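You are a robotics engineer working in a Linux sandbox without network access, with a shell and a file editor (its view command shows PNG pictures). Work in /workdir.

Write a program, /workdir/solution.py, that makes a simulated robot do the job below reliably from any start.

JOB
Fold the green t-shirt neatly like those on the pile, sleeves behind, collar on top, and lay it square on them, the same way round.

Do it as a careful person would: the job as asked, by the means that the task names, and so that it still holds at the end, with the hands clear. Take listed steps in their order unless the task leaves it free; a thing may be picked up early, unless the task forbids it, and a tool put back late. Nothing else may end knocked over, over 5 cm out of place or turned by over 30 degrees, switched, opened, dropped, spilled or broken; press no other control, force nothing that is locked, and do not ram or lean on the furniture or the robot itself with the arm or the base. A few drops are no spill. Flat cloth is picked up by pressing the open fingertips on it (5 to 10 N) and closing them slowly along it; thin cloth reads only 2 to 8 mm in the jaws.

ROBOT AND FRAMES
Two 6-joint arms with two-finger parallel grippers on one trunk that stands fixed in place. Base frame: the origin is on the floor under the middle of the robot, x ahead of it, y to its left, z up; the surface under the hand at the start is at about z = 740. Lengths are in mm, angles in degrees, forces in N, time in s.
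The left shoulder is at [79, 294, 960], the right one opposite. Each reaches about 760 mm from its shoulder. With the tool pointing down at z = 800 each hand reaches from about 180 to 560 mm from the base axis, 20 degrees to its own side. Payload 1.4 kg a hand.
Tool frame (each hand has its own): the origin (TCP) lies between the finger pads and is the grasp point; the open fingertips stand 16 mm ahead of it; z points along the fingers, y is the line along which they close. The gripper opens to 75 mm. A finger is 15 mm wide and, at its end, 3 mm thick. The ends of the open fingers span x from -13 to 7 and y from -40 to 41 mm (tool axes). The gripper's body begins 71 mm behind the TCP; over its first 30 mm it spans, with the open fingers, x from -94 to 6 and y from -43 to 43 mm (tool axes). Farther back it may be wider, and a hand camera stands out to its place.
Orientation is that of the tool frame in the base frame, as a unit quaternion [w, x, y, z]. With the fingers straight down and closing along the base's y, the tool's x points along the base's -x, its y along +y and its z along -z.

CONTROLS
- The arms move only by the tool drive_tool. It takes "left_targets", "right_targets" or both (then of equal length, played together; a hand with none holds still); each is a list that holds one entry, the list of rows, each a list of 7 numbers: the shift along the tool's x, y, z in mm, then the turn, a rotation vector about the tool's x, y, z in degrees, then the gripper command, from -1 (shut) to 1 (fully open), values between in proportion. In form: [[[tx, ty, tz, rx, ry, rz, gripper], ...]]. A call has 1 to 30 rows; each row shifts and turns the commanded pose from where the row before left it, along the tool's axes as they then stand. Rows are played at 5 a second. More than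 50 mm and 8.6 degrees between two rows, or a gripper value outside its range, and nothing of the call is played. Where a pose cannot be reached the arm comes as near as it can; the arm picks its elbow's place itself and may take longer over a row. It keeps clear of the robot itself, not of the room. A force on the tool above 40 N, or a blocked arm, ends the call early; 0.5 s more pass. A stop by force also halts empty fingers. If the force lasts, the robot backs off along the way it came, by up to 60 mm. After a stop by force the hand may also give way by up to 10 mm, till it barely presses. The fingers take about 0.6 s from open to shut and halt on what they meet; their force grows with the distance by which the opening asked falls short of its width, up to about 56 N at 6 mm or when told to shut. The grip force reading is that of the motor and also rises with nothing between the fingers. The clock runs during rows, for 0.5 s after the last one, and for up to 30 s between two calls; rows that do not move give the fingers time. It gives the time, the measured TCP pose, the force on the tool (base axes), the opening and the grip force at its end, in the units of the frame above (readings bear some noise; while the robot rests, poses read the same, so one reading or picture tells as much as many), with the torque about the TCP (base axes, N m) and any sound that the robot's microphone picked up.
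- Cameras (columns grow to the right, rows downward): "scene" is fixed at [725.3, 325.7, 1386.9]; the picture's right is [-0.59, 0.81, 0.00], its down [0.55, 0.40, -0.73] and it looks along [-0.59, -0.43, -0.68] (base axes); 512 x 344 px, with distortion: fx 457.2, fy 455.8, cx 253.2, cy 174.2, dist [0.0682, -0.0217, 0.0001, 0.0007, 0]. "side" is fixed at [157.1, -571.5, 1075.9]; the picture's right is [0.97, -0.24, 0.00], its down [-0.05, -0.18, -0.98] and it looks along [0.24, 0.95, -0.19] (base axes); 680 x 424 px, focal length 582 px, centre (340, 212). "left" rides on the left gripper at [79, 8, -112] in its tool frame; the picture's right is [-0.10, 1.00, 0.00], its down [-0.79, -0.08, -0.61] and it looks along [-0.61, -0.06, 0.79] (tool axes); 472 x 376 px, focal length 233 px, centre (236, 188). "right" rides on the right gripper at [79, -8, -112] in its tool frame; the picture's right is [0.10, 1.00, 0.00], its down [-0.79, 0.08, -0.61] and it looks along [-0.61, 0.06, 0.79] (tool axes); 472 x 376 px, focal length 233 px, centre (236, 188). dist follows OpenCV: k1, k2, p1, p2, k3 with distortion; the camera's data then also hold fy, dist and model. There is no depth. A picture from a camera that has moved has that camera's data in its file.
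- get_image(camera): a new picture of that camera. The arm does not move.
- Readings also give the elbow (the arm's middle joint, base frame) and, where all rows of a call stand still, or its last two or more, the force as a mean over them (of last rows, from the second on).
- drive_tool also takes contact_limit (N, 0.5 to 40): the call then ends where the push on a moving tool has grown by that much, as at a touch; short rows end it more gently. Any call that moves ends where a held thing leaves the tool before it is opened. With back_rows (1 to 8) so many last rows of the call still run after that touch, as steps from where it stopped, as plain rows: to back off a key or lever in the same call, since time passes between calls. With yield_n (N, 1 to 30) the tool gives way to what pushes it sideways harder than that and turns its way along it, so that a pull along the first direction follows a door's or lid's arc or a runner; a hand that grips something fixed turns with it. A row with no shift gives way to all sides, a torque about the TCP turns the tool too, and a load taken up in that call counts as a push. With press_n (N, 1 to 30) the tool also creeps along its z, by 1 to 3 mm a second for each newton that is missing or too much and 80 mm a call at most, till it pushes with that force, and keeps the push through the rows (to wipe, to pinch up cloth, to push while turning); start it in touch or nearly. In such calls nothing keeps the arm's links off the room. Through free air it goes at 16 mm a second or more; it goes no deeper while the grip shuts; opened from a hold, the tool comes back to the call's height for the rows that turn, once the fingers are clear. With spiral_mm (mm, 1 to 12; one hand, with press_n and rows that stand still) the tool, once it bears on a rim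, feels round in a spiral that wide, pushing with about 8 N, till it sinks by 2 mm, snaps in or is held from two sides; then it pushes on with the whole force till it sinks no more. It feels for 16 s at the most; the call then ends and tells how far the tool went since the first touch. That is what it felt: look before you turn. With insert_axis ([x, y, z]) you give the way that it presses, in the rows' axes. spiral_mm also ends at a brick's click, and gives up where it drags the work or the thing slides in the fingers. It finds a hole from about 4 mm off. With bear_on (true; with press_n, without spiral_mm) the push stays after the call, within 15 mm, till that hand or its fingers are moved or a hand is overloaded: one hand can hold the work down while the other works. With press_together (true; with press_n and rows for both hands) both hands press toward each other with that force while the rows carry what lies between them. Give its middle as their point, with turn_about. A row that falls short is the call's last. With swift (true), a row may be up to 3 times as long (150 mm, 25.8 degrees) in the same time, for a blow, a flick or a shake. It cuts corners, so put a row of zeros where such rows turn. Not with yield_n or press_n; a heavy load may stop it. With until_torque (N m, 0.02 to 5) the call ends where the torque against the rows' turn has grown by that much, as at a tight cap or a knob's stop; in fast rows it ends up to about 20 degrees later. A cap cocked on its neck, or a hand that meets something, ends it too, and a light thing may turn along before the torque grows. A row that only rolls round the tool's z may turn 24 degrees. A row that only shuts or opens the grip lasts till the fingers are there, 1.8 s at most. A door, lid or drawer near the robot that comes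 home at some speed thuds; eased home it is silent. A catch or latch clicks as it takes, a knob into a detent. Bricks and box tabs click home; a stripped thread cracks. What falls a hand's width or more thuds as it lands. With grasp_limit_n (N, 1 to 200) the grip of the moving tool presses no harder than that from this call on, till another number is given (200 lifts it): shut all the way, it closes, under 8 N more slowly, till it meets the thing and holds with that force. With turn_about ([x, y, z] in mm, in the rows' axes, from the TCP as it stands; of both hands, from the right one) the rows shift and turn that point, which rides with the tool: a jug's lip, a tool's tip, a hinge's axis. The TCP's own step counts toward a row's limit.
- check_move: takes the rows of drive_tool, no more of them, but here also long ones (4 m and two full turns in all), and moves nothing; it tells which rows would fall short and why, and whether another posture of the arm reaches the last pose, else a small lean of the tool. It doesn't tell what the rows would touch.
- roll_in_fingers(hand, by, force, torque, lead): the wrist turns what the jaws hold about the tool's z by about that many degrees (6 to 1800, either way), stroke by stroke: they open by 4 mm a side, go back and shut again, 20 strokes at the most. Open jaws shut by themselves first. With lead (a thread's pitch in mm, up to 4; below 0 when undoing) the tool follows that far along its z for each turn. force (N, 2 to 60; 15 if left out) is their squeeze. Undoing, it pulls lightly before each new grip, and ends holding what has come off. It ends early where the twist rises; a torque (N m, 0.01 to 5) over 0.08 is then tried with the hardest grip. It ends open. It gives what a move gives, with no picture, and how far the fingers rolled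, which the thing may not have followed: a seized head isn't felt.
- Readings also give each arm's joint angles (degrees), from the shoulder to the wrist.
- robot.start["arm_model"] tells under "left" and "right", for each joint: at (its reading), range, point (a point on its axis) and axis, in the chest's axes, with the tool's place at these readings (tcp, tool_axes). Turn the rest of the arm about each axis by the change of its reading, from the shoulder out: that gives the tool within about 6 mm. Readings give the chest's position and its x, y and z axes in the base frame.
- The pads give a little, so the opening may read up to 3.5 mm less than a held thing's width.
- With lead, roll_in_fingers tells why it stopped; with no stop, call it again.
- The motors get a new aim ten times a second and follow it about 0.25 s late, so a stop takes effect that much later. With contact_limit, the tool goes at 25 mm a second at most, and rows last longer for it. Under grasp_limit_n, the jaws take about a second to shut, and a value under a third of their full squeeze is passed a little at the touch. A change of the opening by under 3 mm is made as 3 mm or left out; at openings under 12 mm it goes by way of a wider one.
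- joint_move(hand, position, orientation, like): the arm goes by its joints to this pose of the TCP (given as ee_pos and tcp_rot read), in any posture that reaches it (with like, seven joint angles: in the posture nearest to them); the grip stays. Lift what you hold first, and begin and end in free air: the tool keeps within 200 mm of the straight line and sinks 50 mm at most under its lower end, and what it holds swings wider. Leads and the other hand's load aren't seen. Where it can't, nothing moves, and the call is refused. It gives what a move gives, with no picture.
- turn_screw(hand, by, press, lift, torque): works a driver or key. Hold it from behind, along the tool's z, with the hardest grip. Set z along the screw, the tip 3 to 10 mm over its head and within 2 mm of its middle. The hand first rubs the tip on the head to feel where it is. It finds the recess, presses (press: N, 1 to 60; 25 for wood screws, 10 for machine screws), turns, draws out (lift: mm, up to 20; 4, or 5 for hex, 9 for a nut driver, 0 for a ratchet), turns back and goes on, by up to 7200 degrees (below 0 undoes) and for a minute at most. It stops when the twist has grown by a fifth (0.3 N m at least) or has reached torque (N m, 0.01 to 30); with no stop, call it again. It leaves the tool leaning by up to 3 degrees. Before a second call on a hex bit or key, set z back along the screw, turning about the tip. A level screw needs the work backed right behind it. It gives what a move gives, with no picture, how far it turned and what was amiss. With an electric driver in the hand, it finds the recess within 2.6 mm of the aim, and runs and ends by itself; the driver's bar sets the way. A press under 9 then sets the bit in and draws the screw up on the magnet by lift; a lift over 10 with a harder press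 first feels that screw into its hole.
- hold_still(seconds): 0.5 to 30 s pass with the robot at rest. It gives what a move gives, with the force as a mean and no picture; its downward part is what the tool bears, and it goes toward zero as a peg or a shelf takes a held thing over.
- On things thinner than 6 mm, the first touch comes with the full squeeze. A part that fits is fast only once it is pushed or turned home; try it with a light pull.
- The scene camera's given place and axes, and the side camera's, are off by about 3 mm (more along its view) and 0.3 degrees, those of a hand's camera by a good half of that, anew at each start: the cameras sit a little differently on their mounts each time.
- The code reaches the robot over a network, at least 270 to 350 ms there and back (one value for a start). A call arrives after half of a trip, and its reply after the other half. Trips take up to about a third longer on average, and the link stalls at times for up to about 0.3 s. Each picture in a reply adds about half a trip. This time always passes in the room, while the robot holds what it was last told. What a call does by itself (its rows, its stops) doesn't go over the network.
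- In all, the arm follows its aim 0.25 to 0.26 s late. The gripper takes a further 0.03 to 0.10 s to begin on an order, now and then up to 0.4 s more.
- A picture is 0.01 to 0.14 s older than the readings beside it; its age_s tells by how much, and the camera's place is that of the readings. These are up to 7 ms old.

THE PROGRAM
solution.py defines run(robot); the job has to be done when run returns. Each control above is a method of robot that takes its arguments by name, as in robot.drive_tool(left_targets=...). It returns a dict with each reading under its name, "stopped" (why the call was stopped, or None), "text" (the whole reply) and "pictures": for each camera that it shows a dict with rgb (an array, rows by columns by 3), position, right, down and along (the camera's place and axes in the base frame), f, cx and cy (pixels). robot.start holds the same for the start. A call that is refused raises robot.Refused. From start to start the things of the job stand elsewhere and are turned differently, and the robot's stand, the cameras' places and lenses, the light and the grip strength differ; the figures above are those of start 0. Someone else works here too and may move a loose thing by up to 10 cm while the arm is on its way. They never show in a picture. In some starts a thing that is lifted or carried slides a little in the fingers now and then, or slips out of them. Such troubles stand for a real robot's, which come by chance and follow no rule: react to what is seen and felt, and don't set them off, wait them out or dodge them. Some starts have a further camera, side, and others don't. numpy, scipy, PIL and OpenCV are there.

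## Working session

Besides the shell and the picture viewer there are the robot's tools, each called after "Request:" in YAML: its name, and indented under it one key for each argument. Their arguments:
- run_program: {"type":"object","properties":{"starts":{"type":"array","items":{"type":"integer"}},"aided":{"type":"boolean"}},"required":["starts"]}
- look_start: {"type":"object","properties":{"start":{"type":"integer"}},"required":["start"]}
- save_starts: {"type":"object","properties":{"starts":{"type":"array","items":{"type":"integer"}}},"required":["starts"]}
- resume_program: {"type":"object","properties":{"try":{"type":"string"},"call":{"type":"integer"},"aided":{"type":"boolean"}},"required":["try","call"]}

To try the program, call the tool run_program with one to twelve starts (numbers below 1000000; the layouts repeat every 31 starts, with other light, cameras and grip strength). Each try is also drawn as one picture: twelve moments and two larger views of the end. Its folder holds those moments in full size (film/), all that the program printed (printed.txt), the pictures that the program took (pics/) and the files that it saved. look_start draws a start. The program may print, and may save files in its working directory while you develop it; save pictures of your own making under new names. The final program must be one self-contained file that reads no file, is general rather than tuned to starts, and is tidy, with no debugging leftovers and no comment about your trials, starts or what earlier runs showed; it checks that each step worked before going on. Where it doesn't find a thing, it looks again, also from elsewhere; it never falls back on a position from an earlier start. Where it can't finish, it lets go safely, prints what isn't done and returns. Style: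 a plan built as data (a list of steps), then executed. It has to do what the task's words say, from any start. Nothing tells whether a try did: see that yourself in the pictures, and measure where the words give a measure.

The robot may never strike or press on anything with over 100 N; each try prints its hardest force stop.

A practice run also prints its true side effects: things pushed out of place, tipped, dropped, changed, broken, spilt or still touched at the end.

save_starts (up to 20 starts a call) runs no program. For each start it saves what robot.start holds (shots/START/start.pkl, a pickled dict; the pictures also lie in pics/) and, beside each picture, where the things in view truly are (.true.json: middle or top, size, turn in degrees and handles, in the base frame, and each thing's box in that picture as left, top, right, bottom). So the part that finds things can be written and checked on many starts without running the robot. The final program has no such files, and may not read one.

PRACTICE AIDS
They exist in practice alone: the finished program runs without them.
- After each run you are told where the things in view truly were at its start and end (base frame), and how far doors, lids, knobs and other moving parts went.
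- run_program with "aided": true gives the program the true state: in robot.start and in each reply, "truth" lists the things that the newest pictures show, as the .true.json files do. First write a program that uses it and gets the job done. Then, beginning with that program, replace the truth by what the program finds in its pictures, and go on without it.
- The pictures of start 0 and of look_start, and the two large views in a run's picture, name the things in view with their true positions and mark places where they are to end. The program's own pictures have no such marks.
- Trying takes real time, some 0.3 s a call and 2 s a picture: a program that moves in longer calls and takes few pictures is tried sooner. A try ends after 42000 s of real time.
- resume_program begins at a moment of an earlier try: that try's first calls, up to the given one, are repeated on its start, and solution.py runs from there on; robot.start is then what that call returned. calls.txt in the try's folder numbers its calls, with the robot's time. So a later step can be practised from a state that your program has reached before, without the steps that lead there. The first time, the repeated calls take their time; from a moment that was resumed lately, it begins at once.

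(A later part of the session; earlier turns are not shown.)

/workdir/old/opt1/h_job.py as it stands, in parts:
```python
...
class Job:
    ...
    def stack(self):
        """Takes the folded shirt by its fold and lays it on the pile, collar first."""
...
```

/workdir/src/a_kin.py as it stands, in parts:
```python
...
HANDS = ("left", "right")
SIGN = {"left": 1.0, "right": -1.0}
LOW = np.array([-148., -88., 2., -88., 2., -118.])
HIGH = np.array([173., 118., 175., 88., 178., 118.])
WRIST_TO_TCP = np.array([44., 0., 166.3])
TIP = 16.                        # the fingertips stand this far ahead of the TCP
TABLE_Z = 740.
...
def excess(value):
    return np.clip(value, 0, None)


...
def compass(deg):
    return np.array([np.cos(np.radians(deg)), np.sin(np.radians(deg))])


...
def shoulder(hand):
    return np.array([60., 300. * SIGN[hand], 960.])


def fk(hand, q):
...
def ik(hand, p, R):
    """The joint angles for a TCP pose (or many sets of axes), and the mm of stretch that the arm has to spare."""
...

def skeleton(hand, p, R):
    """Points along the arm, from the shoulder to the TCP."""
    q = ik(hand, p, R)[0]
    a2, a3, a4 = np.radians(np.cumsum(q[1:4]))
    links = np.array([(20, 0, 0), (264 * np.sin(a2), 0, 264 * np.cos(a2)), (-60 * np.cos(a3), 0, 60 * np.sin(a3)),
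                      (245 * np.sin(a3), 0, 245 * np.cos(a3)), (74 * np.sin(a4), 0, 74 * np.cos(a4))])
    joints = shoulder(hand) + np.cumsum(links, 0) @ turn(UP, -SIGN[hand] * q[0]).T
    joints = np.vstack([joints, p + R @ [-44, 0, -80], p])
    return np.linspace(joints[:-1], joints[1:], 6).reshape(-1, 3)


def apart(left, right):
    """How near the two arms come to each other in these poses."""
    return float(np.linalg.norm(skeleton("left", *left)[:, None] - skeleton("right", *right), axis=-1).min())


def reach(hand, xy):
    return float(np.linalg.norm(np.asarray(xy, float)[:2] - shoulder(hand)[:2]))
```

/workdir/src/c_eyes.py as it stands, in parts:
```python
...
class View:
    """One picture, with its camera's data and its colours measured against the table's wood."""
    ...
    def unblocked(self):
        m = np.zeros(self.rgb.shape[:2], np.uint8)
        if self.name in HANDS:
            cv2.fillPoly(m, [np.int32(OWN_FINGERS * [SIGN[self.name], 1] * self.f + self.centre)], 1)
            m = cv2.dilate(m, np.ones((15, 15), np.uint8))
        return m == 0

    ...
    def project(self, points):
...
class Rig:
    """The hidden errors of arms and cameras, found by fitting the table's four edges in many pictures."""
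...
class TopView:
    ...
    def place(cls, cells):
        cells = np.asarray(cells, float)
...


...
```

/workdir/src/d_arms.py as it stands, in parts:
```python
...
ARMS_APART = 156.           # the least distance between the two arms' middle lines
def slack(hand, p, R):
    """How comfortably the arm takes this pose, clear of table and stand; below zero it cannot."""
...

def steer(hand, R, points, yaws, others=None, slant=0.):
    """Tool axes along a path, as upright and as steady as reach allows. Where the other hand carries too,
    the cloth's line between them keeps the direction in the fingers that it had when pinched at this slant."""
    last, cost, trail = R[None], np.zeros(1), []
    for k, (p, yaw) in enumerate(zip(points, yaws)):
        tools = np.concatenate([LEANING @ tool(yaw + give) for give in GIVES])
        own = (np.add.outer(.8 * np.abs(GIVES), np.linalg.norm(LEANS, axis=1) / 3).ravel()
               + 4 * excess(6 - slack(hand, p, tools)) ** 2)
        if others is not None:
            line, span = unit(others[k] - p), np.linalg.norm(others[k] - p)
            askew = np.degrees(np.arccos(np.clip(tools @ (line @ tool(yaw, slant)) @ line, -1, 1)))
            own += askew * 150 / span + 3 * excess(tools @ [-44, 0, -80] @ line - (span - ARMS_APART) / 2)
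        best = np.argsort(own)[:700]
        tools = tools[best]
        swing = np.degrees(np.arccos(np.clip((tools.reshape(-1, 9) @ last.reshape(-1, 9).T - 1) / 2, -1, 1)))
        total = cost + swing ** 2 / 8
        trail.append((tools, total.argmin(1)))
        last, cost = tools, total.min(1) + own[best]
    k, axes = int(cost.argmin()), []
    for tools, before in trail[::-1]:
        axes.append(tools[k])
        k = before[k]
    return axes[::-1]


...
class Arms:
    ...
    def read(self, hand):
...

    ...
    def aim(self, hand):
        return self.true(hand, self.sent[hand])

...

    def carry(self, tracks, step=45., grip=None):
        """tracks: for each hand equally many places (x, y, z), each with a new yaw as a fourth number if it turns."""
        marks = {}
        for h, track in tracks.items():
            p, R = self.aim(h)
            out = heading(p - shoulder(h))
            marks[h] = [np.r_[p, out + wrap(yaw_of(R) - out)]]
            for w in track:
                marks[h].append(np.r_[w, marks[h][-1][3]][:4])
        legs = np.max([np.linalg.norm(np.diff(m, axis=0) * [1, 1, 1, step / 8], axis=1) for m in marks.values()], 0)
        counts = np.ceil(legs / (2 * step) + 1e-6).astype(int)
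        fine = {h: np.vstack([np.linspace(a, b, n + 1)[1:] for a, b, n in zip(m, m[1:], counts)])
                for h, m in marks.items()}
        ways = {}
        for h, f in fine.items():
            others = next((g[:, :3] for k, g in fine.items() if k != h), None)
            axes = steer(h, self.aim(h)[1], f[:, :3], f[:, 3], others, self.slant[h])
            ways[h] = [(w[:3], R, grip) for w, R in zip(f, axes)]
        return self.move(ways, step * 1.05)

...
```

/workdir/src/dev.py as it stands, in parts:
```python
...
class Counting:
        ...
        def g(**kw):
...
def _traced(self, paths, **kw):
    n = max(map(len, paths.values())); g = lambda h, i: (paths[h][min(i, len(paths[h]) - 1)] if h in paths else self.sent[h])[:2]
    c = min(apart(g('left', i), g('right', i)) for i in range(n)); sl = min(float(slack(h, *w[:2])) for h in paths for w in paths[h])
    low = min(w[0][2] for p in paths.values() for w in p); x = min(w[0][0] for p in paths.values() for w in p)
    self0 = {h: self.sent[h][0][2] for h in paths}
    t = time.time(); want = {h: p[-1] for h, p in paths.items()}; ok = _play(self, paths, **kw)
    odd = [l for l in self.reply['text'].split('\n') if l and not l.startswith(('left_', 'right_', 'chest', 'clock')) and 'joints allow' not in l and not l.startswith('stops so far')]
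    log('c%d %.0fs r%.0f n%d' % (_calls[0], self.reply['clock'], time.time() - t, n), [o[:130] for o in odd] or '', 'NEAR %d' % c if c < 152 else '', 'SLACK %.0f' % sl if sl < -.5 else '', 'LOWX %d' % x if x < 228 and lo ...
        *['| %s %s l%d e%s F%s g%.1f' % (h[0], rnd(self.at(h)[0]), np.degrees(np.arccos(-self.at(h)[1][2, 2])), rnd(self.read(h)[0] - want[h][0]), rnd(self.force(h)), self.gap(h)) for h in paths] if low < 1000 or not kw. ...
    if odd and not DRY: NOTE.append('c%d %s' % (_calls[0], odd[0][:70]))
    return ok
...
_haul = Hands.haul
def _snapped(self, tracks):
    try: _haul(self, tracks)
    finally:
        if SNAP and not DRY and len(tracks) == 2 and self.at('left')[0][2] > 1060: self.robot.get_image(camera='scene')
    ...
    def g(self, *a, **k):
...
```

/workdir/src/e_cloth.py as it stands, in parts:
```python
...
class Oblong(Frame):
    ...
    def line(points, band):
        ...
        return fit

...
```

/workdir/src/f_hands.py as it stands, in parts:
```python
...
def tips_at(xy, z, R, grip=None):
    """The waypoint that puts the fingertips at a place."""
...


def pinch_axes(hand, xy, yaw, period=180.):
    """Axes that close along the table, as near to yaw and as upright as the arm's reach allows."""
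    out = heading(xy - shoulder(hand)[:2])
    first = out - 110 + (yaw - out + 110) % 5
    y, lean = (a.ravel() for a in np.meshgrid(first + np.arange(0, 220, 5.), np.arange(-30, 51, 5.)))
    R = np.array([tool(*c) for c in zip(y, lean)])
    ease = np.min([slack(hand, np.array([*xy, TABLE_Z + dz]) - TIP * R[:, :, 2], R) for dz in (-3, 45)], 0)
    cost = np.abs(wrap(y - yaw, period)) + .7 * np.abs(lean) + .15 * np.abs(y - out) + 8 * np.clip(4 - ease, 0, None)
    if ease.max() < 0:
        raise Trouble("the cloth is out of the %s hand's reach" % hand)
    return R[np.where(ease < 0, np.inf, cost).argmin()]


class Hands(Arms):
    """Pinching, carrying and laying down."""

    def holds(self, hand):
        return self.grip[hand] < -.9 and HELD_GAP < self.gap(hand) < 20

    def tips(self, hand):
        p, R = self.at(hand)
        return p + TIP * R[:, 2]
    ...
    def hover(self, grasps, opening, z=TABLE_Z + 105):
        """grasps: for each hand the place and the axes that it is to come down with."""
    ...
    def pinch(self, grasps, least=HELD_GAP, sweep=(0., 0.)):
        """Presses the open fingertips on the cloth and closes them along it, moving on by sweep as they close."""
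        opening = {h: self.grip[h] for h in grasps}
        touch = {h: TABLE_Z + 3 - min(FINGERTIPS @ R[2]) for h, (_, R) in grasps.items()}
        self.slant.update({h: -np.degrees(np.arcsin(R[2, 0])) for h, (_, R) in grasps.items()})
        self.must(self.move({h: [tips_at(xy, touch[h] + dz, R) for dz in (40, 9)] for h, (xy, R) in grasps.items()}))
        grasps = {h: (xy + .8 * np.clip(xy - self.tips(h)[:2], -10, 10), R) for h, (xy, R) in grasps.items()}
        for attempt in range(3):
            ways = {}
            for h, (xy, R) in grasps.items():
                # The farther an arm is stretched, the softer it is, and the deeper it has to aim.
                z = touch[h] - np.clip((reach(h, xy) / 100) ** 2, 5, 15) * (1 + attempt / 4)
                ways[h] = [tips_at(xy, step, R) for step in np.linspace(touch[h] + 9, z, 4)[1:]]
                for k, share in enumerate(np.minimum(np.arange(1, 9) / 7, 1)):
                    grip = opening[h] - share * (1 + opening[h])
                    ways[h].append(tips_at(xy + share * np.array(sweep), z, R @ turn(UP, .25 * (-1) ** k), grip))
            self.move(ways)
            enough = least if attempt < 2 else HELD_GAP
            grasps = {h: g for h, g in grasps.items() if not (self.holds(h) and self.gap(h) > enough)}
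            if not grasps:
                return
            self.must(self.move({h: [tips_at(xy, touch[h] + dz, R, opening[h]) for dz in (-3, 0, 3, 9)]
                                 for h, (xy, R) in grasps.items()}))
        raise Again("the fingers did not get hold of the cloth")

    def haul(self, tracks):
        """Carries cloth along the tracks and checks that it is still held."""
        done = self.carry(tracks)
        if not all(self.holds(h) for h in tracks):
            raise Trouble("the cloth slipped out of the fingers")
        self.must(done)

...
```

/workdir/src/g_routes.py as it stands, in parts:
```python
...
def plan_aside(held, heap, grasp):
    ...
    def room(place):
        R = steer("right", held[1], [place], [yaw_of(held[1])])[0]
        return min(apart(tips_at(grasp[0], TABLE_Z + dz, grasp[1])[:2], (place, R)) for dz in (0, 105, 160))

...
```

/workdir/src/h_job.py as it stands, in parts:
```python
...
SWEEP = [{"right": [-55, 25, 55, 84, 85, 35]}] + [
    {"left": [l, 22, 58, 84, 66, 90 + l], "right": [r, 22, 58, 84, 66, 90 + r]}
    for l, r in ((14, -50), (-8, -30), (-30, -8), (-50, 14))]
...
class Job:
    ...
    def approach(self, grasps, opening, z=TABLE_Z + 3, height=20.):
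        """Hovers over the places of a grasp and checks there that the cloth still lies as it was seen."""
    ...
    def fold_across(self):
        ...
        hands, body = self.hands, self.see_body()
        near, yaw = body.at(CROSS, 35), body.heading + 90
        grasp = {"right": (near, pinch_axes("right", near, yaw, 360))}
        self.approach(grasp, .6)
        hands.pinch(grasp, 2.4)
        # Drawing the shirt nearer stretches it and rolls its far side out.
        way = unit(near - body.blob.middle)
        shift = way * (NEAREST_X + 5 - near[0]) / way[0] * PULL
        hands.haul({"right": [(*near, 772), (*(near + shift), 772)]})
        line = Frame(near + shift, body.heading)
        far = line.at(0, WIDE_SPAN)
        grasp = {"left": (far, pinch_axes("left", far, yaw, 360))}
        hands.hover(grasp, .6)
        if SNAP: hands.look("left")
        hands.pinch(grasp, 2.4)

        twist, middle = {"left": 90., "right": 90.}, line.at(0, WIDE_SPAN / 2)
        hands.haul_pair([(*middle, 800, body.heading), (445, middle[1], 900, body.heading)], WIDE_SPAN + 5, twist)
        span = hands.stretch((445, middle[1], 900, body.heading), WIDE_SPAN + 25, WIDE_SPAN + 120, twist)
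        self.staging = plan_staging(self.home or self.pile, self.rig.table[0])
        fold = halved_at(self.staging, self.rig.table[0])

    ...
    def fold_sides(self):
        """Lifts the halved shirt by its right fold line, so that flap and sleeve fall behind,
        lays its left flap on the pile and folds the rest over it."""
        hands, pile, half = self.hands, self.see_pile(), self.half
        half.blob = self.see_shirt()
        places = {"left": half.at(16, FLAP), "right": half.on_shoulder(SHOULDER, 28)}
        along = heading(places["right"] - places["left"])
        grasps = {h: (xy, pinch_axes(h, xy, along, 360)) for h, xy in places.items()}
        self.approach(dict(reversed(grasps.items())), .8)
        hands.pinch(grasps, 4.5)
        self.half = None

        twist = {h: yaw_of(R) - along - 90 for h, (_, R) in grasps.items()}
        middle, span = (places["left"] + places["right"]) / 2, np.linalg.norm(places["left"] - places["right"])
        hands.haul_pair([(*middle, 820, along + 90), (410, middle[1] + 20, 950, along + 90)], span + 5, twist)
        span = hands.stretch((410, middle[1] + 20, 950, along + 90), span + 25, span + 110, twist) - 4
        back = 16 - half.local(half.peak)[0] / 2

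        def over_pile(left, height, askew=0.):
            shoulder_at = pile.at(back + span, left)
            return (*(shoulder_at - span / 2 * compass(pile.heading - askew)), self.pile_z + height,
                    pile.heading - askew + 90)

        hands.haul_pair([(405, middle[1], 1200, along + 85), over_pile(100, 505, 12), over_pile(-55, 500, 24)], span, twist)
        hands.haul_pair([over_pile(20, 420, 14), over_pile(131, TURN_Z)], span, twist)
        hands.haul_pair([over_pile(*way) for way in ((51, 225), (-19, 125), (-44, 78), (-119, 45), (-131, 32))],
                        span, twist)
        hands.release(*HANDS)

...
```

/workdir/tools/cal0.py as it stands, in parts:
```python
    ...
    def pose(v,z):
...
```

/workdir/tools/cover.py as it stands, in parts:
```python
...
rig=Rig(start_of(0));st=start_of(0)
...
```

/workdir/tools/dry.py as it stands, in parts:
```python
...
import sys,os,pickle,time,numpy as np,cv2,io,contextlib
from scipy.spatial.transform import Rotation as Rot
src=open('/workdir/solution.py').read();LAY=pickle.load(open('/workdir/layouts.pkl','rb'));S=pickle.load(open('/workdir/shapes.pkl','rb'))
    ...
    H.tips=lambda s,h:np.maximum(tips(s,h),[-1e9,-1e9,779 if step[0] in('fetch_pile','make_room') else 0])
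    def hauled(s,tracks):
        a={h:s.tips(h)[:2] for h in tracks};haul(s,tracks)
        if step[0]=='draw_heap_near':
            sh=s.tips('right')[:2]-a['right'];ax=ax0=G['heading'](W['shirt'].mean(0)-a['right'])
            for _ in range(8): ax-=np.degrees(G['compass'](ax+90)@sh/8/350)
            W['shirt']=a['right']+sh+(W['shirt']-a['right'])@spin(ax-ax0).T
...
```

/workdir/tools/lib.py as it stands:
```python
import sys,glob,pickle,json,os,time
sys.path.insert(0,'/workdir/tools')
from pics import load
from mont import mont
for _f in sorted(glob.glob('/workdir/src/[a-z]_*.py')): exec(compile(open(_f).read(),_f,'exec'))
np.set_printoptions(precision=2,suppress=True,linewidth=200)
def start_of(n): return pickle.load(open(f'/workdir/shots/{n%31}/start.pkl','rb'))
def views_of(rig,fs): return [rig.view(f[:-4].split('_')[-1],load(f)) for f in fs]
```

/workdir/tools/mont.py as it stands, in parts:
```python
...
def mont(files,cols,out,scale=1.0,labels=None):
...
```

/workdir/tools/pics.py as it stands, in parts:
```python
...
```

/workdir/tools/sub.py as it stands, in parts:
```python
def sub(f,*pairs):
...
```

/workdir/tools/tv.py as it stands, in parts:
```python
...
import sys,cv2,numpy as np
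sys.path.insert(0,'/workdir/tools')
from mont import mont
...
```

View /workdir/start0/pics/000_scene.png

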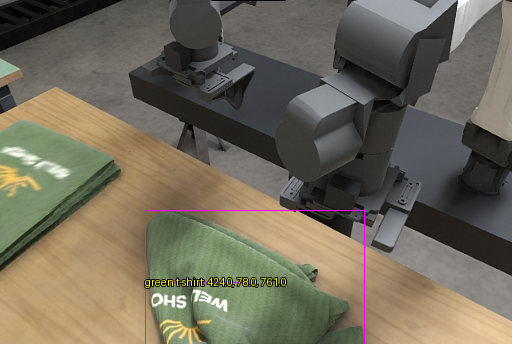

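View /tmp/a.png

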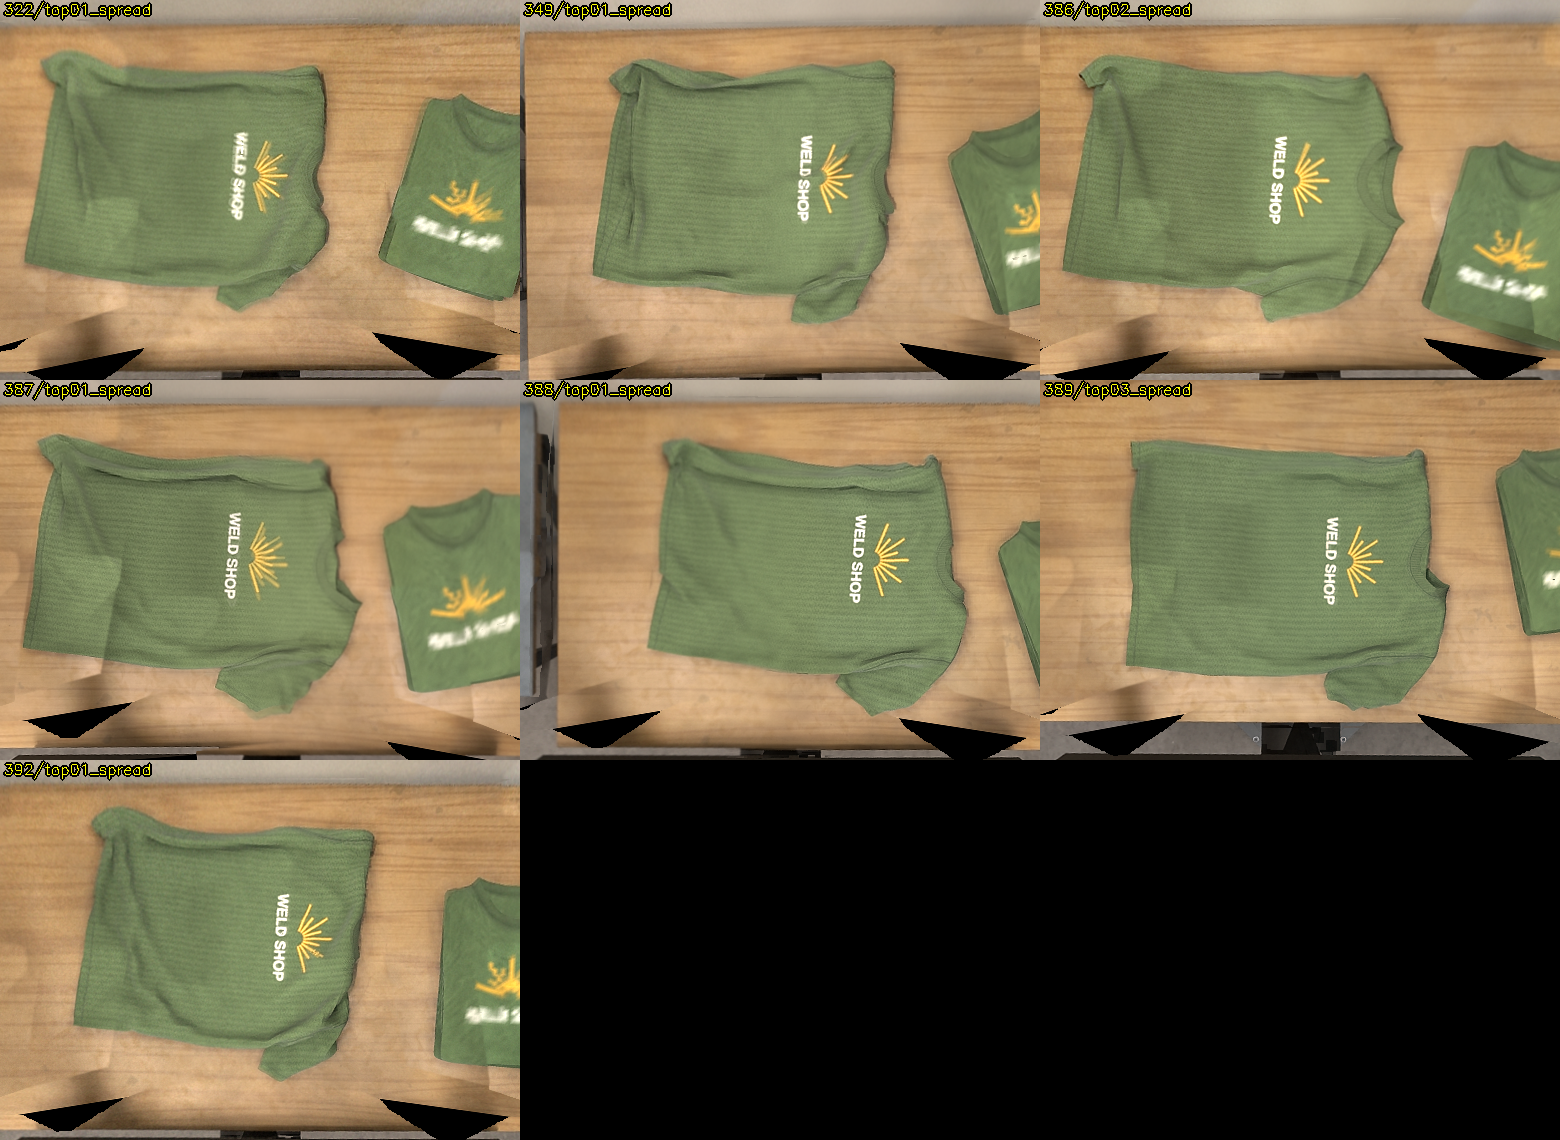

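```bash
cd /workdir && sed -n '/== fold_across/,$p' /tmp/dry/x_start0/log.txt | grep -v ' n[0-9]*   *$' | cut -c1-230; sed -n '/== fold_sides/,$p' /tmp/dry/x_start19/log.txt | cut -c1-230
```

```text
== fold_across
pile [493, -439] 6 L347 W276 neck4 fill0.97
sheet [297, 369] -89 fit 1.00 area 0.79
c98 86s r0 n6      | r [338, 58, 861] l0 e[0, 0, 0] F[1, 0, 0] g60.0
c100 87s r0 n3      | r [338, 58, 768] l0 e[0, 0, 0] F[1, 0, 0] g60.0
c101 90s r0 n11      | r [338, 58, 744] l0 e[0, 0, 0] F[1, 0, 0] g6.0
pinched [('right', [338, 58], 1, [0, 0], 6.0)]
c102 92s r0 n5      | r [245, 46, 772] l15 e[0, 0, 0] F[1, 0, 0] g6.0
c103 94s r0 n7      | l [602, 53, 859] l32 e[0, 0, 0] F[0, 0, -2] g60.0
c105 96s r0 n3  NEAR 115    | l [602, 53, 769] l29 e[0, 0, 0] F[0, 0, -2] g60.0
c106 99s r0 n11  NEAR 107    | l [602, 53, 745] l29 e[0, 0, 0] F[0, 0, -2] g6.0
pinched [('left', [610, 53], 1, [0, 0], 6.0)]
c107 101s r0 n6  NEAR 125    | l [630, 53, 900] l40 e[0, 0, 0] F[0, 0, -2] g6.0 | r [260, 46, 900] l0 e[0, 0, 0] F[1, 0, 0] g6.0
c108 102s r0 n1  NEAR 151    | l [640, 54, 900] l43 e[0, 0, 0] F[0, 0, -2] g6.0 | r [250, 46, 900] l0 e[0, 0, 0] F[1, 0, 0] g6.0
c109 103s r0 n1      | l [651, 54, 900] l43 e[0, 0, 0] F[0, 0, -2] g6.0 | r [239, 46, 900] l0 e[0, 0, 0] F[1, 0, 0] g6.0
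# span 380
c110 108s r0 n20      | l [703, 358, 1165] l72 e[0, 0, 0] F[0, 0, -2] g6.0 | r [598, -8, 1165] l68 e[0, 0, 0] F[1, 0, 0] g6.0
c111 111s r0 n14      | l [360, 456, 778] l40 e[0, 0, 0] F[0, 0, -2] g6.0 | r [255, 91, 778] l7 e[0, 0, 0] F[1, 0, 0] g6.0
c112 113s r0 n5      | l [360, 456, 848] l40 e[0, 0, 0] F[0, 0, -2] g37.5 | r [255, 91, 848] l7 e[0, 0, 0] F[1, 0, 0] g37.5
c113 116s r0 n11      | r [317, -599, 1061] l16 e[0, 0, 0] F[1, 0, 0] g75.0
c115 118s r0 n7      | l [439, 96, 1107] l28 e[0, 0, 0] F[0, 0, -2] g75.0 | r [373, -529, 1089] l28 e[0, 0, 0] F[1, 0, 0] g75.0
pile [493, -439] 6 L347 W276 neck4 fill0.97
sheet [227, 61] -16 fit 1.00 area 0.50
# A [306, 103] peak [369, 167]
CHECKPOINT 5 call 126 wall 3
# staging [510, -180] -16.0
== fetch_pile
pile [493, -439] 6 L347 W276 neck4 fill0.97
c128 126s r0 n6      | r [493, -439, 897] l7 e[0, 0, 0] F[1, 0, 0] g75.0
c130 127s r0 n4      | r [493, -439, 805] l0 e[0, 0, 0] F[1, 0, 0] g75.0
c131 128s r0 n1      | r [493, -439, 793] l0 e[0, 0, 0] F[1, 0, 0] g75.0
c132 129s r0 n1      | r [493, -439, 781] l0 e[0, 0, 0] F[1, 0, 0] g75.0
c133 130s r0 n1      | r [493, -439, 769] l0 e[0, 0, 0] F[1, 0, 0] g75.0
c134 135s r0 n19      | r [510, -180, 769] l0 e[0, 0, 0] F[1, 0, 0] g75.0
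c135 136s r0 n4      | r [510, -180, 865] l0 e[0, 0, 0] F[1, 0, 0] g75.0
c136 139s r0 n7      | r [317, -599, 1061] l16 e[0, 0, 0] F[1, 0, 0] g75.0
pile [508, -185] -10 L353 W265 neck-5 fill0.95
CHECKPOINT 6 call 149 wall 4
== fold_sides
pile [508, -185] -10 L353 W265 neck-5 fill0.95
pile [508, -185] -10 L353 W265 neck-5 fill0.95
# A [306, 103] peak [369, 167]
c150 147s r0 n7  NEAR 137    | r [540, 77, 857] l40 e[0, 0, 0] F[1, 0, 0] g67.5 | l [271, 152, 861] l5 e[0, 0, 0] F[0, 0, -2] g67.5
c152 148s r0 n3  NEAR 129    | l [271, 152, 769] l5 e[0, 0, 0] F[0, 0, -2] g67.5 | r [540, 77, 769] l40 e[0, 0, 0] F[1, 0, 0] g67.5
c153 151s r0 n11  NEAR 129    | l [271, 152, 753] l5 e[0, 0, 0] F[0, 0, -2] g6.0 | r [540, 77, 745] l39 e[0, 0, 0] F[1, 0, 0] g6.0
pinched [('left', [270, 152], -15, [0, 0], 6.0), ('right', [550, 76], -5, [0, 0], 6.0)]
c154 153s r0 n6  NEAR 147    | l [268, 173, 950] l0 e[0, 0, 0] F[0, 0, -2] g6.0 | r [552, 95, 950] l48 e[0, 0, 0] F[1, 0, 0] g6.0
c155 154s r0 n1      | l [258, 175, 950] l0 e[0, 0, 0] F[0, 0, -2] g6.0 | r [562, 92, 950] l50 e[0, 0, 0] F[1, 0, 0] g6.0
c156 155s r0 n1      | l [247, 178, 950] l0 e[0, 0, 0] F[0, 0, -2] g6.0 | r [573, 90, 950] l50 e[0, 0, 0] F[1, 0, 0] g6.0
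# span 305
c157 160s r0 n18      | l [380, -93, 1279] l75 e[0, 0, 0] F[0, 0, -2] g6.0 | r [628, -263, 1279] l89 e[0, 0, 0] F[1, 0, 0] g6.0
c158 162s r0 n10      | l [366, -26, 1081] l46 e[0, 0, 0] F[0, 0, -2] g6.0 | r [662, -81, 1081] l68 e[0, 0, 0] F[1, 0, 0] g6.0
c159 166s r0 n13      | l [319, -284, 811] l48 e[0, 0, 0] F[0, 0, -2] g6.0 | r [615, -338, 811] l40 e[0, 0, 0] F[1, 0, 0] g6.0
c160 168s r0 n5      | l [319, -284, 881] l48 e[0, 0, 0] F[0, 0, -2] g30.0 | r [615, -338, 881] l40 e[0, 0, 0] F[1, 0, 0] g30.0
c161 170s r0 n6      | r [317, -599, 1061] l16 e[0, 0, 0] F[1, 0, 0] g75.0
c163 172s r0 n7      | l [439, 96, 1107] l28 e[0, 0, 0] F[0, 0, -2] g75.0 | r [373, -529, 1089] l28 e[0, 0, 0] F[1, 0, 0] g75.0
pile [510, -179] -16 L347 W276 neck4 fill0.97
CHECKPOINT 7 call 174 wall 5
# stack [510, -179] -16 L347 W276 neck4 fill0.97
# home [18, 259] -22
wall 5
== fold_sides
pile [430, -179] -12 L347 W258 neck25 fill1.00
pile [430, -179] -12 L347 W258 neck25 fill1.00
# A [308, 105] peak [369, 168]
c173 168s r0 n8  NEAR 101    | r [537, 75, 857] l40 e[0, 0, 0] F[0, 0, 0] g67.5 | l [259, 108, 861] l9 e[0, 0, 0] F[-1, 0, -1] g67.5
c175 169s r0 n3  NEAR 92    | l [259, 108, 770] l9 e[0, 0, 0] F[-1, 0, -1] g67.5 | r [537, 75, 769] l40 e[0, 0, 0] F[0, 0, 0] g67.5
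c176 172s r0 n11  NEAR 92    | l [259, 108, 753] l9 e[0, 0, 0] F[-1, 0, -1] g6.0 | r [537, 75, 745] l39 e[0, 0, 0] F[0, 0, 0] g6.0
pinched [('left', [257, 109], -7, [0, 0], 6.0), ('right', [547, 74], -7, [0, 0], 6.0)]
c177 174s r0 n6  NEAR 107    | l [262, 129, 950] l7 e[0, 0, 0] F[-1, 0, -1] g6.0 | r [558, 94, 950] l50 e[0, 0, 0] F[0, 0, 0] g6.0
c178 175s r0 n1      | l [252, 130, 950] l7 e[0, 0, 0] F[-1, 0, -1] g6.0 | r [568, 92, 950] l50 e[0, 0, 0] F[0, 0, 0] g6.0
c179 176s r0 n1      | l [242, 132, 950] l7 e[0, 0, 0] F[-1, 0, -1] g6.0 | r [578, 91, 950] l50 e[0, 0, 0] F[0, 0, 0] g6.0
# span 305
c180 181s r0 n19      | l [305, -83, 1279] l72 e[0, 0, 0] F[-1, 0, -1] g6.0 | r [548, -260, 1279] l75 e[0, 0, 0] F[0, 0, 0] g6.0
c181 184s r0 n10      | l [293, -15, 1081] l48 e[0, 0, 0] F[-1, 0, -1] g6.0 | r [587, -78, 1081] l53 e[0, 0, 0] F[0, 0, 0] g6.0
c182 187s r0 n13      | l [238, -272, 811] l32 e[0, 0, 0] F[-1, 0, -1] g6.0 | r [532, -334, 811] l40 e[0, 0, 0] F[0, 0, 0] g6.0
c183 189s r0 n5      | l [238, -272, 881] l32 e[0, 0, 0] F[-1, 0, -1] g30.0 | r [532, -334, 881] l40 e[0, 0, 0] F[0, 0, 0] g30.0
c184 191s r0 n6      | r [317, -599, 1061] l16 e[0, 0, 0] F[0, 0, 0] g75.0
c186 193s r0 n7      | l [439, 96, 1107] l28 e[0, 0, 0] F[-1, 0, -1] g75.0 | r [373, -529, 1089] l28 e[0, 0, 0] F[0, 0, 0] g75.0
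c189 194s r0 n3     
c192 196s r0 n3     
c195 197s r0 n3     
pile [430, -169] -8 L348 W276 neck3 fill0.97
CHECKPOINT 7 call 197 wall 5
# stack [430, -169] -8 L348 W276 neck3 fill0.97
# home [57, 175] -9
wall 5
```

```bash
cd /workdir && cat > /tmp/ed.py <<'EOF'
import sys; sys.path.insert(0,'/workdir/tools')
from sub import sub
s=open('/workdir/src/a_kin.py').read()
a=s.index('def skeleton'); b=s.index('def reach(')
s=s[:a]+'''def skeleton(hand, p, R):
    """Points along the arm, from the shoulder to the TCP, for a pose or for many sets of axes."""
    q = ik(hand, p, R)[0]
    a2, a3, a4 = np.moveaxis(np.radians(np.cumsum(q[..., 1:4], -1)), -1, 0)
    out = 20 + np.cumsum([0 * a2, 264 * np.sin(a2), -60 * np.cos(a3), 245 * np.sin(a3), 74 * np.sin(a4)], 0)
    up = np.cumsum([0 * a2, 264 * np.cos(a2), 60 * np.sin(a3), 245 * np.cos(a3), 74 * np.cos(a4)], 0)
    c, s = compass(-SIGN[hand] * q[..., 0])
    joints = np.array([*shoulder(hand) + np.stack([c * out, s * out, up], -1), p + R @ [-44, 0, -80], p + 0 * R[..., 0]])
    return np.moveaxis(np.concatenate(np.linspace(joints[:-1], joints[1:], 6)), 0, -2)


def clearance(hand, p, R, other):
    """How near the arm comes to the other arm's skeleton."""
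    return cKDTree(other).query(skeleton(hand, p, R))[0].min(-1)


'''+s[b:]
s=s.replace('from scipy.spatial.transform','from scipy.spatial import cKDTree\nfrom scipy.spatial.transform')
s=s.replace('SIGN = {"left": 1.0, "right": -1.0}\n','SIGN = {"left": 1.0, "right": -1.0}\nOTHER = {"left": "right", "right": "left"}\n')
open('/workdir/src/a_kin.py','w').write(s)
sub('/workdir/src/d_arms.py',
('def steer(hand, R, points, yaws, others=None, slant=0.):','def steer(hand, R, points, yaws, others=None, slant=0., arms=None):'),
('''when pinched at this slant."""''','''when pinched at this slant.
    arms: the other arm's skeleton at each point, to keep clear of."""'''),
('''        tools = tools[best]
''','''        tools, own = tools[best], own[best]
        if arms is not None:
            own = own + 2 * excess(ARMS_APART + 8 - clearance(hand, p, tools, arms[k]))
'''),
('total.min(1) + own[best]','total.min(1) + own'),
('def carry(self, tracks, step=45., grip=None):','def carry(self, tracks, step=45., grip=None, avoid=None):'),
('''as a fourth number if it turns."""''','''as a fourth number if it turns.
        A hand that goes alone keeps clear of the other arm, as it stands or as given."""'''),
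('''        ways = {}
        for h, f in fine.items():
            others = next((g[:, :3] for k, g in fine.items() if k != h), None)
            axes = steer(h, self.aim(h)[1], f[:, :3], f[:, 3], others, self.slant[h])
            ways[h] = [(w[:3], R, grip) for w, R in zip(f, axes)]
''','''        ways = {}
        for h in list(fine) if len(fine) == 1 else ["left", "right", "left"]:
            f, o = fine[h], OTHER[h]
            if o in fine:
                others, arms = fine[o][:, :3], [skeleton(o, p, R) for p, R, _ in ways[o]] if o in ways else None
            else:
                others, arms = None, [skeleton(o, *self.aim(o)) if avoid is None else avoid] * len(f)
            axes = steer(h, self.aim(h)[1], f[:, :3], f[:, 3], others, self.slant[h], arms)
            ways[h] = [(w[:3], R, grip) for w, R in zip(f, axes)]
'''))
sub('/workdir/src/f_hands.py',
('def pinch_axes(hand, xy, yaw, period=180.):','def pinch_axes(hand, xy, yaw, period=180., other=None):'),
('''as the arm's reach allows."""''','''as reach and the other arm allow."""'''),
('''    if ease.max() < 0:
''','''    if other is not None:
        cost += 2 * excess(ARMS_APART + 8 - clearance(hand, np.array([*xy, TABLE_Z]) - TIP * R[:, :, 2], R, other))
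    if ease.max() < 0:
'''),
('''class Hands(Arms):''','''def room_for(hand, xy, R):
    """The space that an arm takes as it comes down on a place."""
    return np.vstack([skeleton(hand, *tips_at(xy, TABLE_Z + dz, R)[:2]) for dz in (0, 55, 110)])


def pinch_pair(places, yaw):
    """Grasps for both hands at once."""
    grasps = {}
    for h in ("right", "left", "right"):
        other = room_for(OTHER[h], *grasps[OTHER[h]]) if grasps else None
        grasps[h] = (places[h], pinch_axes(h, places[h], yaw, 360, other))
    return grasps


class Hands(Arms):'''),
('def haul(self, tracks):','def haul(self, tracks, avoid=None):'),
('done = self.carry(tracks)','done = self.carry(tracks, avoid=avoid)'))
sub('/workdir/src/g_routes.py',
('return min(apart(tips_at(grasp[0], TABLE_Z + dz, grasp[1])[:2], (place, R)) for dz in (0, 105, 160))',
 '''return min(clearance("right", place, R, skeleton("left", *tips_at(grasp[0], TABLE_Z + dz, grasp[1])[:2]))
                   for dz in (0, 105, 160))'''))
sub('/workdir/src/h_job.py',
('''        hands.haul({"right": [(*near, 772), (*(near + shift), 772)]})
''',''),
('''        hands.hover(grasp, .6)
        if SNAP''','''        hands.haul({"right": [(*near, 772), (*(near + shift), 772)]}, room_for("left", *grasp["left"]))
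        hands.hover(grasp, .6)
        if SNAP'''),
('''grasps = {h: (xy, pinch_axes(h, xy, along, 360)) for h, xy in places.items()}
        self.approach(dict(reversed(grasps.items())), .8)''','''grasps = pinch_pair(places, along)
        self.approach(grasps, .8)'''))
sub('/workdir/src/dev.py',
("c = min(apart(g('left', i), g('right', i)) for i in range(n))","c = min(float(clearance('left', *g('left', i), skeleton('right', *g('right', i)))) for i in range(n))"),
("def _snapped(self, tracks):\n    try: _haul(self, tracks)","def _snapped(self, tracks, *a):\n    try: _haul(self, tracks, *a)"))
sub('/workdir/tools/dry.py',("def hauled(s,tracks):","def hauled(s,tracks,*aa):"),("haul(s,tracks)\n","haul(s,tracks,*aa)\n"))
EOF
python3 /tmp/ed.py && tools/build.sh 'LAST=7' && python3 tools/dry.py 0 5 11 19 2>&1 | tail -8;  sed -n '/== fold_across/,$p' /tmp/dry/x_start0/log.txt | grep -v ' n[0-9]*   *$' | cut -c1-230 | head -14; sed -n '/== fold_sides/,$p' /tmp/dry/x_start19/log.txt | cut -c1-230 | head -18
```

```text
0 sim 177 awake 92 cpu 7 [] staging [510, -180] -16.0;    home [18, 259] -22
5 sim 177 awake 92 cpu 7 [] staging [510, -180] -16.0;    home [43, 263] -5
11 sim 180 awake 93 cpu 7 [] staging [520, -210] -24.0;    home [58, 403] -25
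19 sim 198 awake 92 cpu 7 [] staging [430, -170] -8.0;    home [57, 175] -9
== fold_across
pile [493, -439] 6 L347 W276 neck4 fill0.97
sheet [297, 369] -89 fit 1.00 area 0.79
c98 86s r0 n6      | r [338, 58, 861] l0 e[0, 0, 0] F[1, 0, 0] g60.0
c100 87s r0 n3      | r [338, 58, 768] l0 e[0, 0, 0] F[1, 0, 0] g60.0
c101 90s r0 n11      | r [338, 58, 744] l0 e[0, 0, 0] F[1, 0, 0] g6.0
pinched [('right', [338, 58], 1, [0, 0], 6.0)]
c102 93s r0 n7      | r [245, 46, 772] l17 e[0, 0, 0] F[1, 0, 0] g6.0
c103 95s r0 n7      | l [602, 53, 859] l32 e[0, 0, 0] F[0, 0, -2] g60.0
c105 96s r0 n3      | l [602, 53, 769] l29 e[0, 0, 0] F[0, 0, -2] g60.0
c106 99s r0 n11      | l [602, 53, 745] l29 e[0, 0, 0] F[0, 0, -2] g6.0
pinched [('left', [610, 53], 1, [0, 0], 6.0)]
c107 101s r0 n6      | l [630, 53, 900] l40 e[0, 0, 0] F[0, 0, -2] g6.0 | r [260, 46, 900] l17 e[0, 0, 0] F[1, 0, 0] g6.0
c108 102s r0 n1      | l [640, 54, 900] l43 e[0, 0, 0] F[0, 0, -2] g6.0 | r [250, 46, 900] l17 e[0, 0, 0] F[1, 0, 0] g6.0
== fold_sides
pile [430, -179] -12 L347 W258 neck25 fill1.00
pile [430, -179] -12 L347 W258 neck25 fill1.00
# A [308, 105] peak [369, 168]
c173 169s r0 n9      | r [538, 73, 858] l40 e[0, 0, 0] F[0, 0, 0] g67.5 | l [255, 111, 861] l9 e[0, 0, 0] F[-1, 0, -1] g67.5
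c175 170s r0 n3      | r [538, 73, 769] l34 e[0, 0, 0] F[0, 0, 0] g67.5 | l [255, 111, 769] l9 e[0, 0, 0] F[-1, 0, -1] g67.5
c176 173s r0 n11      | r [538, 73, 745] l34 e[0, 0, 0] F[0, 0, 0] g6.0 | l [255, 111, 752] l9 e[0, 0, 0] F[-1, 0, -1] g6.0
pinched [('right', [547, 74], 8, [0, 0], 6.0), ('left', [257, 109], -57, [0, 0], 6.0)]
c177 175s r0 n6      | l [262, 129, 950] l11 e[0, 0, 0] F[-1, 0, -1] g6.0 | r [558, 94, 950] l46 e[0, 0, 0] F[0, 0, 0] g6.0
c178 176s r0 n1      | l [252, 130, 950] l11 e[0, 0, 0] F[-1, 0, -1] g6.0 | r [568, 92, 950] l51 e[0, 0, 0] F[0, 0, 0] g6.0
c179 177s r0 n1      | l [242, 132, 950] l11 e[0, 0, 0] F[-1, 0, -1] g6.0 | r [578, 91, 950] l51 e[0, 0, 0] F[0, 0, 0] g6.0
# span 305
c180 181s r0 n17      | l [305, -83, 1279] l72 e[0, 0, 0] F[-1, 0, -1] g6.0 | r [548, -260, 1279] l75 e[0, 0, 0] F[0, 0, 0] g6.0
c181 184s r0 n10      | l [293, -15, 1081] l48 e[0, 0, 0] F[-1, 0, -1] g6.0 | r [587, -78, 1081] l53 e[0, 0, 0] F[0, 0, 0] g6.0
c182 187s r0 n13      | l [238, -272, 811] l32 e[0, 0, 0] F[-1, 0, -1] g6.0 | r [532, -334, 811] l35 e[0, 0, 0] F[0, 0, 0] g6.0
c183 189s r0 n5      | l [233, -259, 857] l28 e[0, 0, 0] F[-1, 0, -1] g30.0 | r [532, -334, 881] l35 e[0, 0, 0] F[0, 0, 0] g30.0
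c184 191s r0 n6      | r [317, -599, 1061] l16 e[0, 0, 0] F[0, 0, 0] g75.0
c186 194s r0 n9      | l [439, 96, 1107] l28 e[0, 0, 0] F[-1, 0, -1] g75.0 | r [373, -529, 1089] l28 e[0, 0, 0] F[0, 0, 0] g75.0
```

```bash
cd /workdir && cat tools/cover.py; cat > /tmp/cov.py <<'EOF'
exec(open('/workdir/tools/lib.py').read())
st=start_of(0);rig=Rig(st)
def fake(h,q):
    v=View(h,st['pictures'][h],rig.wood);p,R=fk(h,np.array(q,float));pl,ax=rig.mount[h];v.pose=(p+R@pl,R@ax);return v
def weight(V,z):
    T=TopView;rows,cols=np.indices(T.SHAPE,dtype=np.float32);grid=np.stack([T.X0-T.CELL*rows,T.Y0-T.CELL*cols,np.full_like(rows,z)],-1);tot=0
    for v in V:
        inner=cv2.distanceTransform(np.pad(np.uint8(v.unblocked()),1),cv2.DIST_L2,3)[1:-1,1:-1]
        L=cv2.remap(np.minimum(inner/10,1).astype(np.float32),v.project(grid),None,cv2.INTER_LINEAR);ray=grid-np.float32(v.pose[0]);far=np.linalg.norm(ray,axis=-1)
        tot=tot+L*(np.abs(ray[...,2])/far)**6*(2.2*v.f[0]/far)**2
    return tot
ims=[];names=[]
for extra in ([],[[10,10,70,84,72,108]],[[30,10,70,84,66,115]],[[0,0,75,86,66,100]]):
    V=[fake(h,q) for g in SWEEP for h,q in g.items()]+[fake('right',q) for q in extra]
    for z in (743,779):
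        w=weight(V,z);im=cv2.applyColorMap(np.uint8(np.clip(np.log10(w+1e-4)*70+190,0,255)),cv2.COLORMAP_JET)
        for x in (200,400,600,800): cv2.line(im,(0,int((960-x)/2)),(830,int((960-x)/2)),(255,255,255))
        for y in (-800,-600,-400,-200,0,200,400,600): cv2.line(im,(int((760-y)/2),0),(int((760-y)/2),430),(255,255,255))
        ims.append(im);names.append(str(extra)+str(z))
mont(ims,2,'/tmp/a.png',.8,names)
for g in SWEEP: print({h:fk(h,np.array(q,float))[0] for h,q in g.items()})
for q in [[10,10,70,84,72,108],[30,10,70,84,66,115],[0,0,75,86,66,100]]: print(fk('right',np.array(q,float))[0],slack('right',*fk('right',np.array(q,float))))
EOF
python3 /tmp/cov.py
```

```text
exec(open('/workdir/tools/lib.py').read())
rig=Rig(start_of(0));st=start_of(0)
def fake(h,q):
    v=View(h,st['pictures'][h],rig.wood);p,R=fk(h,np.array(q,float));pl,ax=rig.mount[h];v.pose=(p+R@pl,R@ax);return v,p,R
X,Y=np.meshgrid(np.arange(900,140,-5.),np.arange(700,-860,-5.),indexing='ij');G=np.stack([X,Y,0*X+743],-1).astype(np.float32)
def cover(h,q):
    v,p,R=fake(h,q);uv=v.project(G);ok=cv2.remap(np.uint8(v.unblocked()),uv,None,cv2.INTER_NEAREST)>0
    ray=G-v.pose[0];inc=np.degrees(np.arccos(-ray[...,2]/np.linalg.norm(ray,axis=-1)))
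    return np.where(ok,inc,90),v,p,R
def draw(inc,t):
    im=cv2.applyColorMap(np.uint8(np.clip(inc/60,0,1)*255),cv2.COLORMAP_JET);im[inc>=89]=0
    for x in range(200,900,100):
        for y in range(-800,700,200): cv2.circle(im,((700-y)//5,(900-x)//5),1+(y==0),(255,255,255),-1)
    return im
if __name__=='__main__':
    Q=eval(sys.argv[1]);ims=[];L=[];best=90
    for h,q in Q:
        inc,v,p,R=cover(h,q);best=np.minimum(best,inc);ims.append(draw(inc,''));L.append(h[0]+str(q).replace(' ',''));print(h,q,v.pose[0].round(),p.round(),round(float(slack(h,p,R))))
    mont(ims+[draw(best,'')],4,'/workdir/v/a.png',1.4,L+['all'])
{'right': array([ 318.02, -599.39, 1062.69])}
{'left': array([ 439.27,   95.53, 1108.86]), 'right': array([ 373.59, -528.3 , 1091.01])}
{'left': array([ 472.31,  249.44, 1104.59]), 'right': array([ 446.04, -404.58, 1098.07])}
{'left': array([ 446.04,  404.58, 1098.07]), 'right': array([ 472.31, -249.44, 1104.59])}
{'left': array([ 373.59,  528.3 , 1091.01]), 'right': array([ 439.27,  -95.53, 1108.86])}
[ 408.74 -145.91 1114.63] 4.000000000000028
[ 330.45  -23.68 1125.17] 3.0
[ 376.16 -192.77 1150.9 ] 2.0
```

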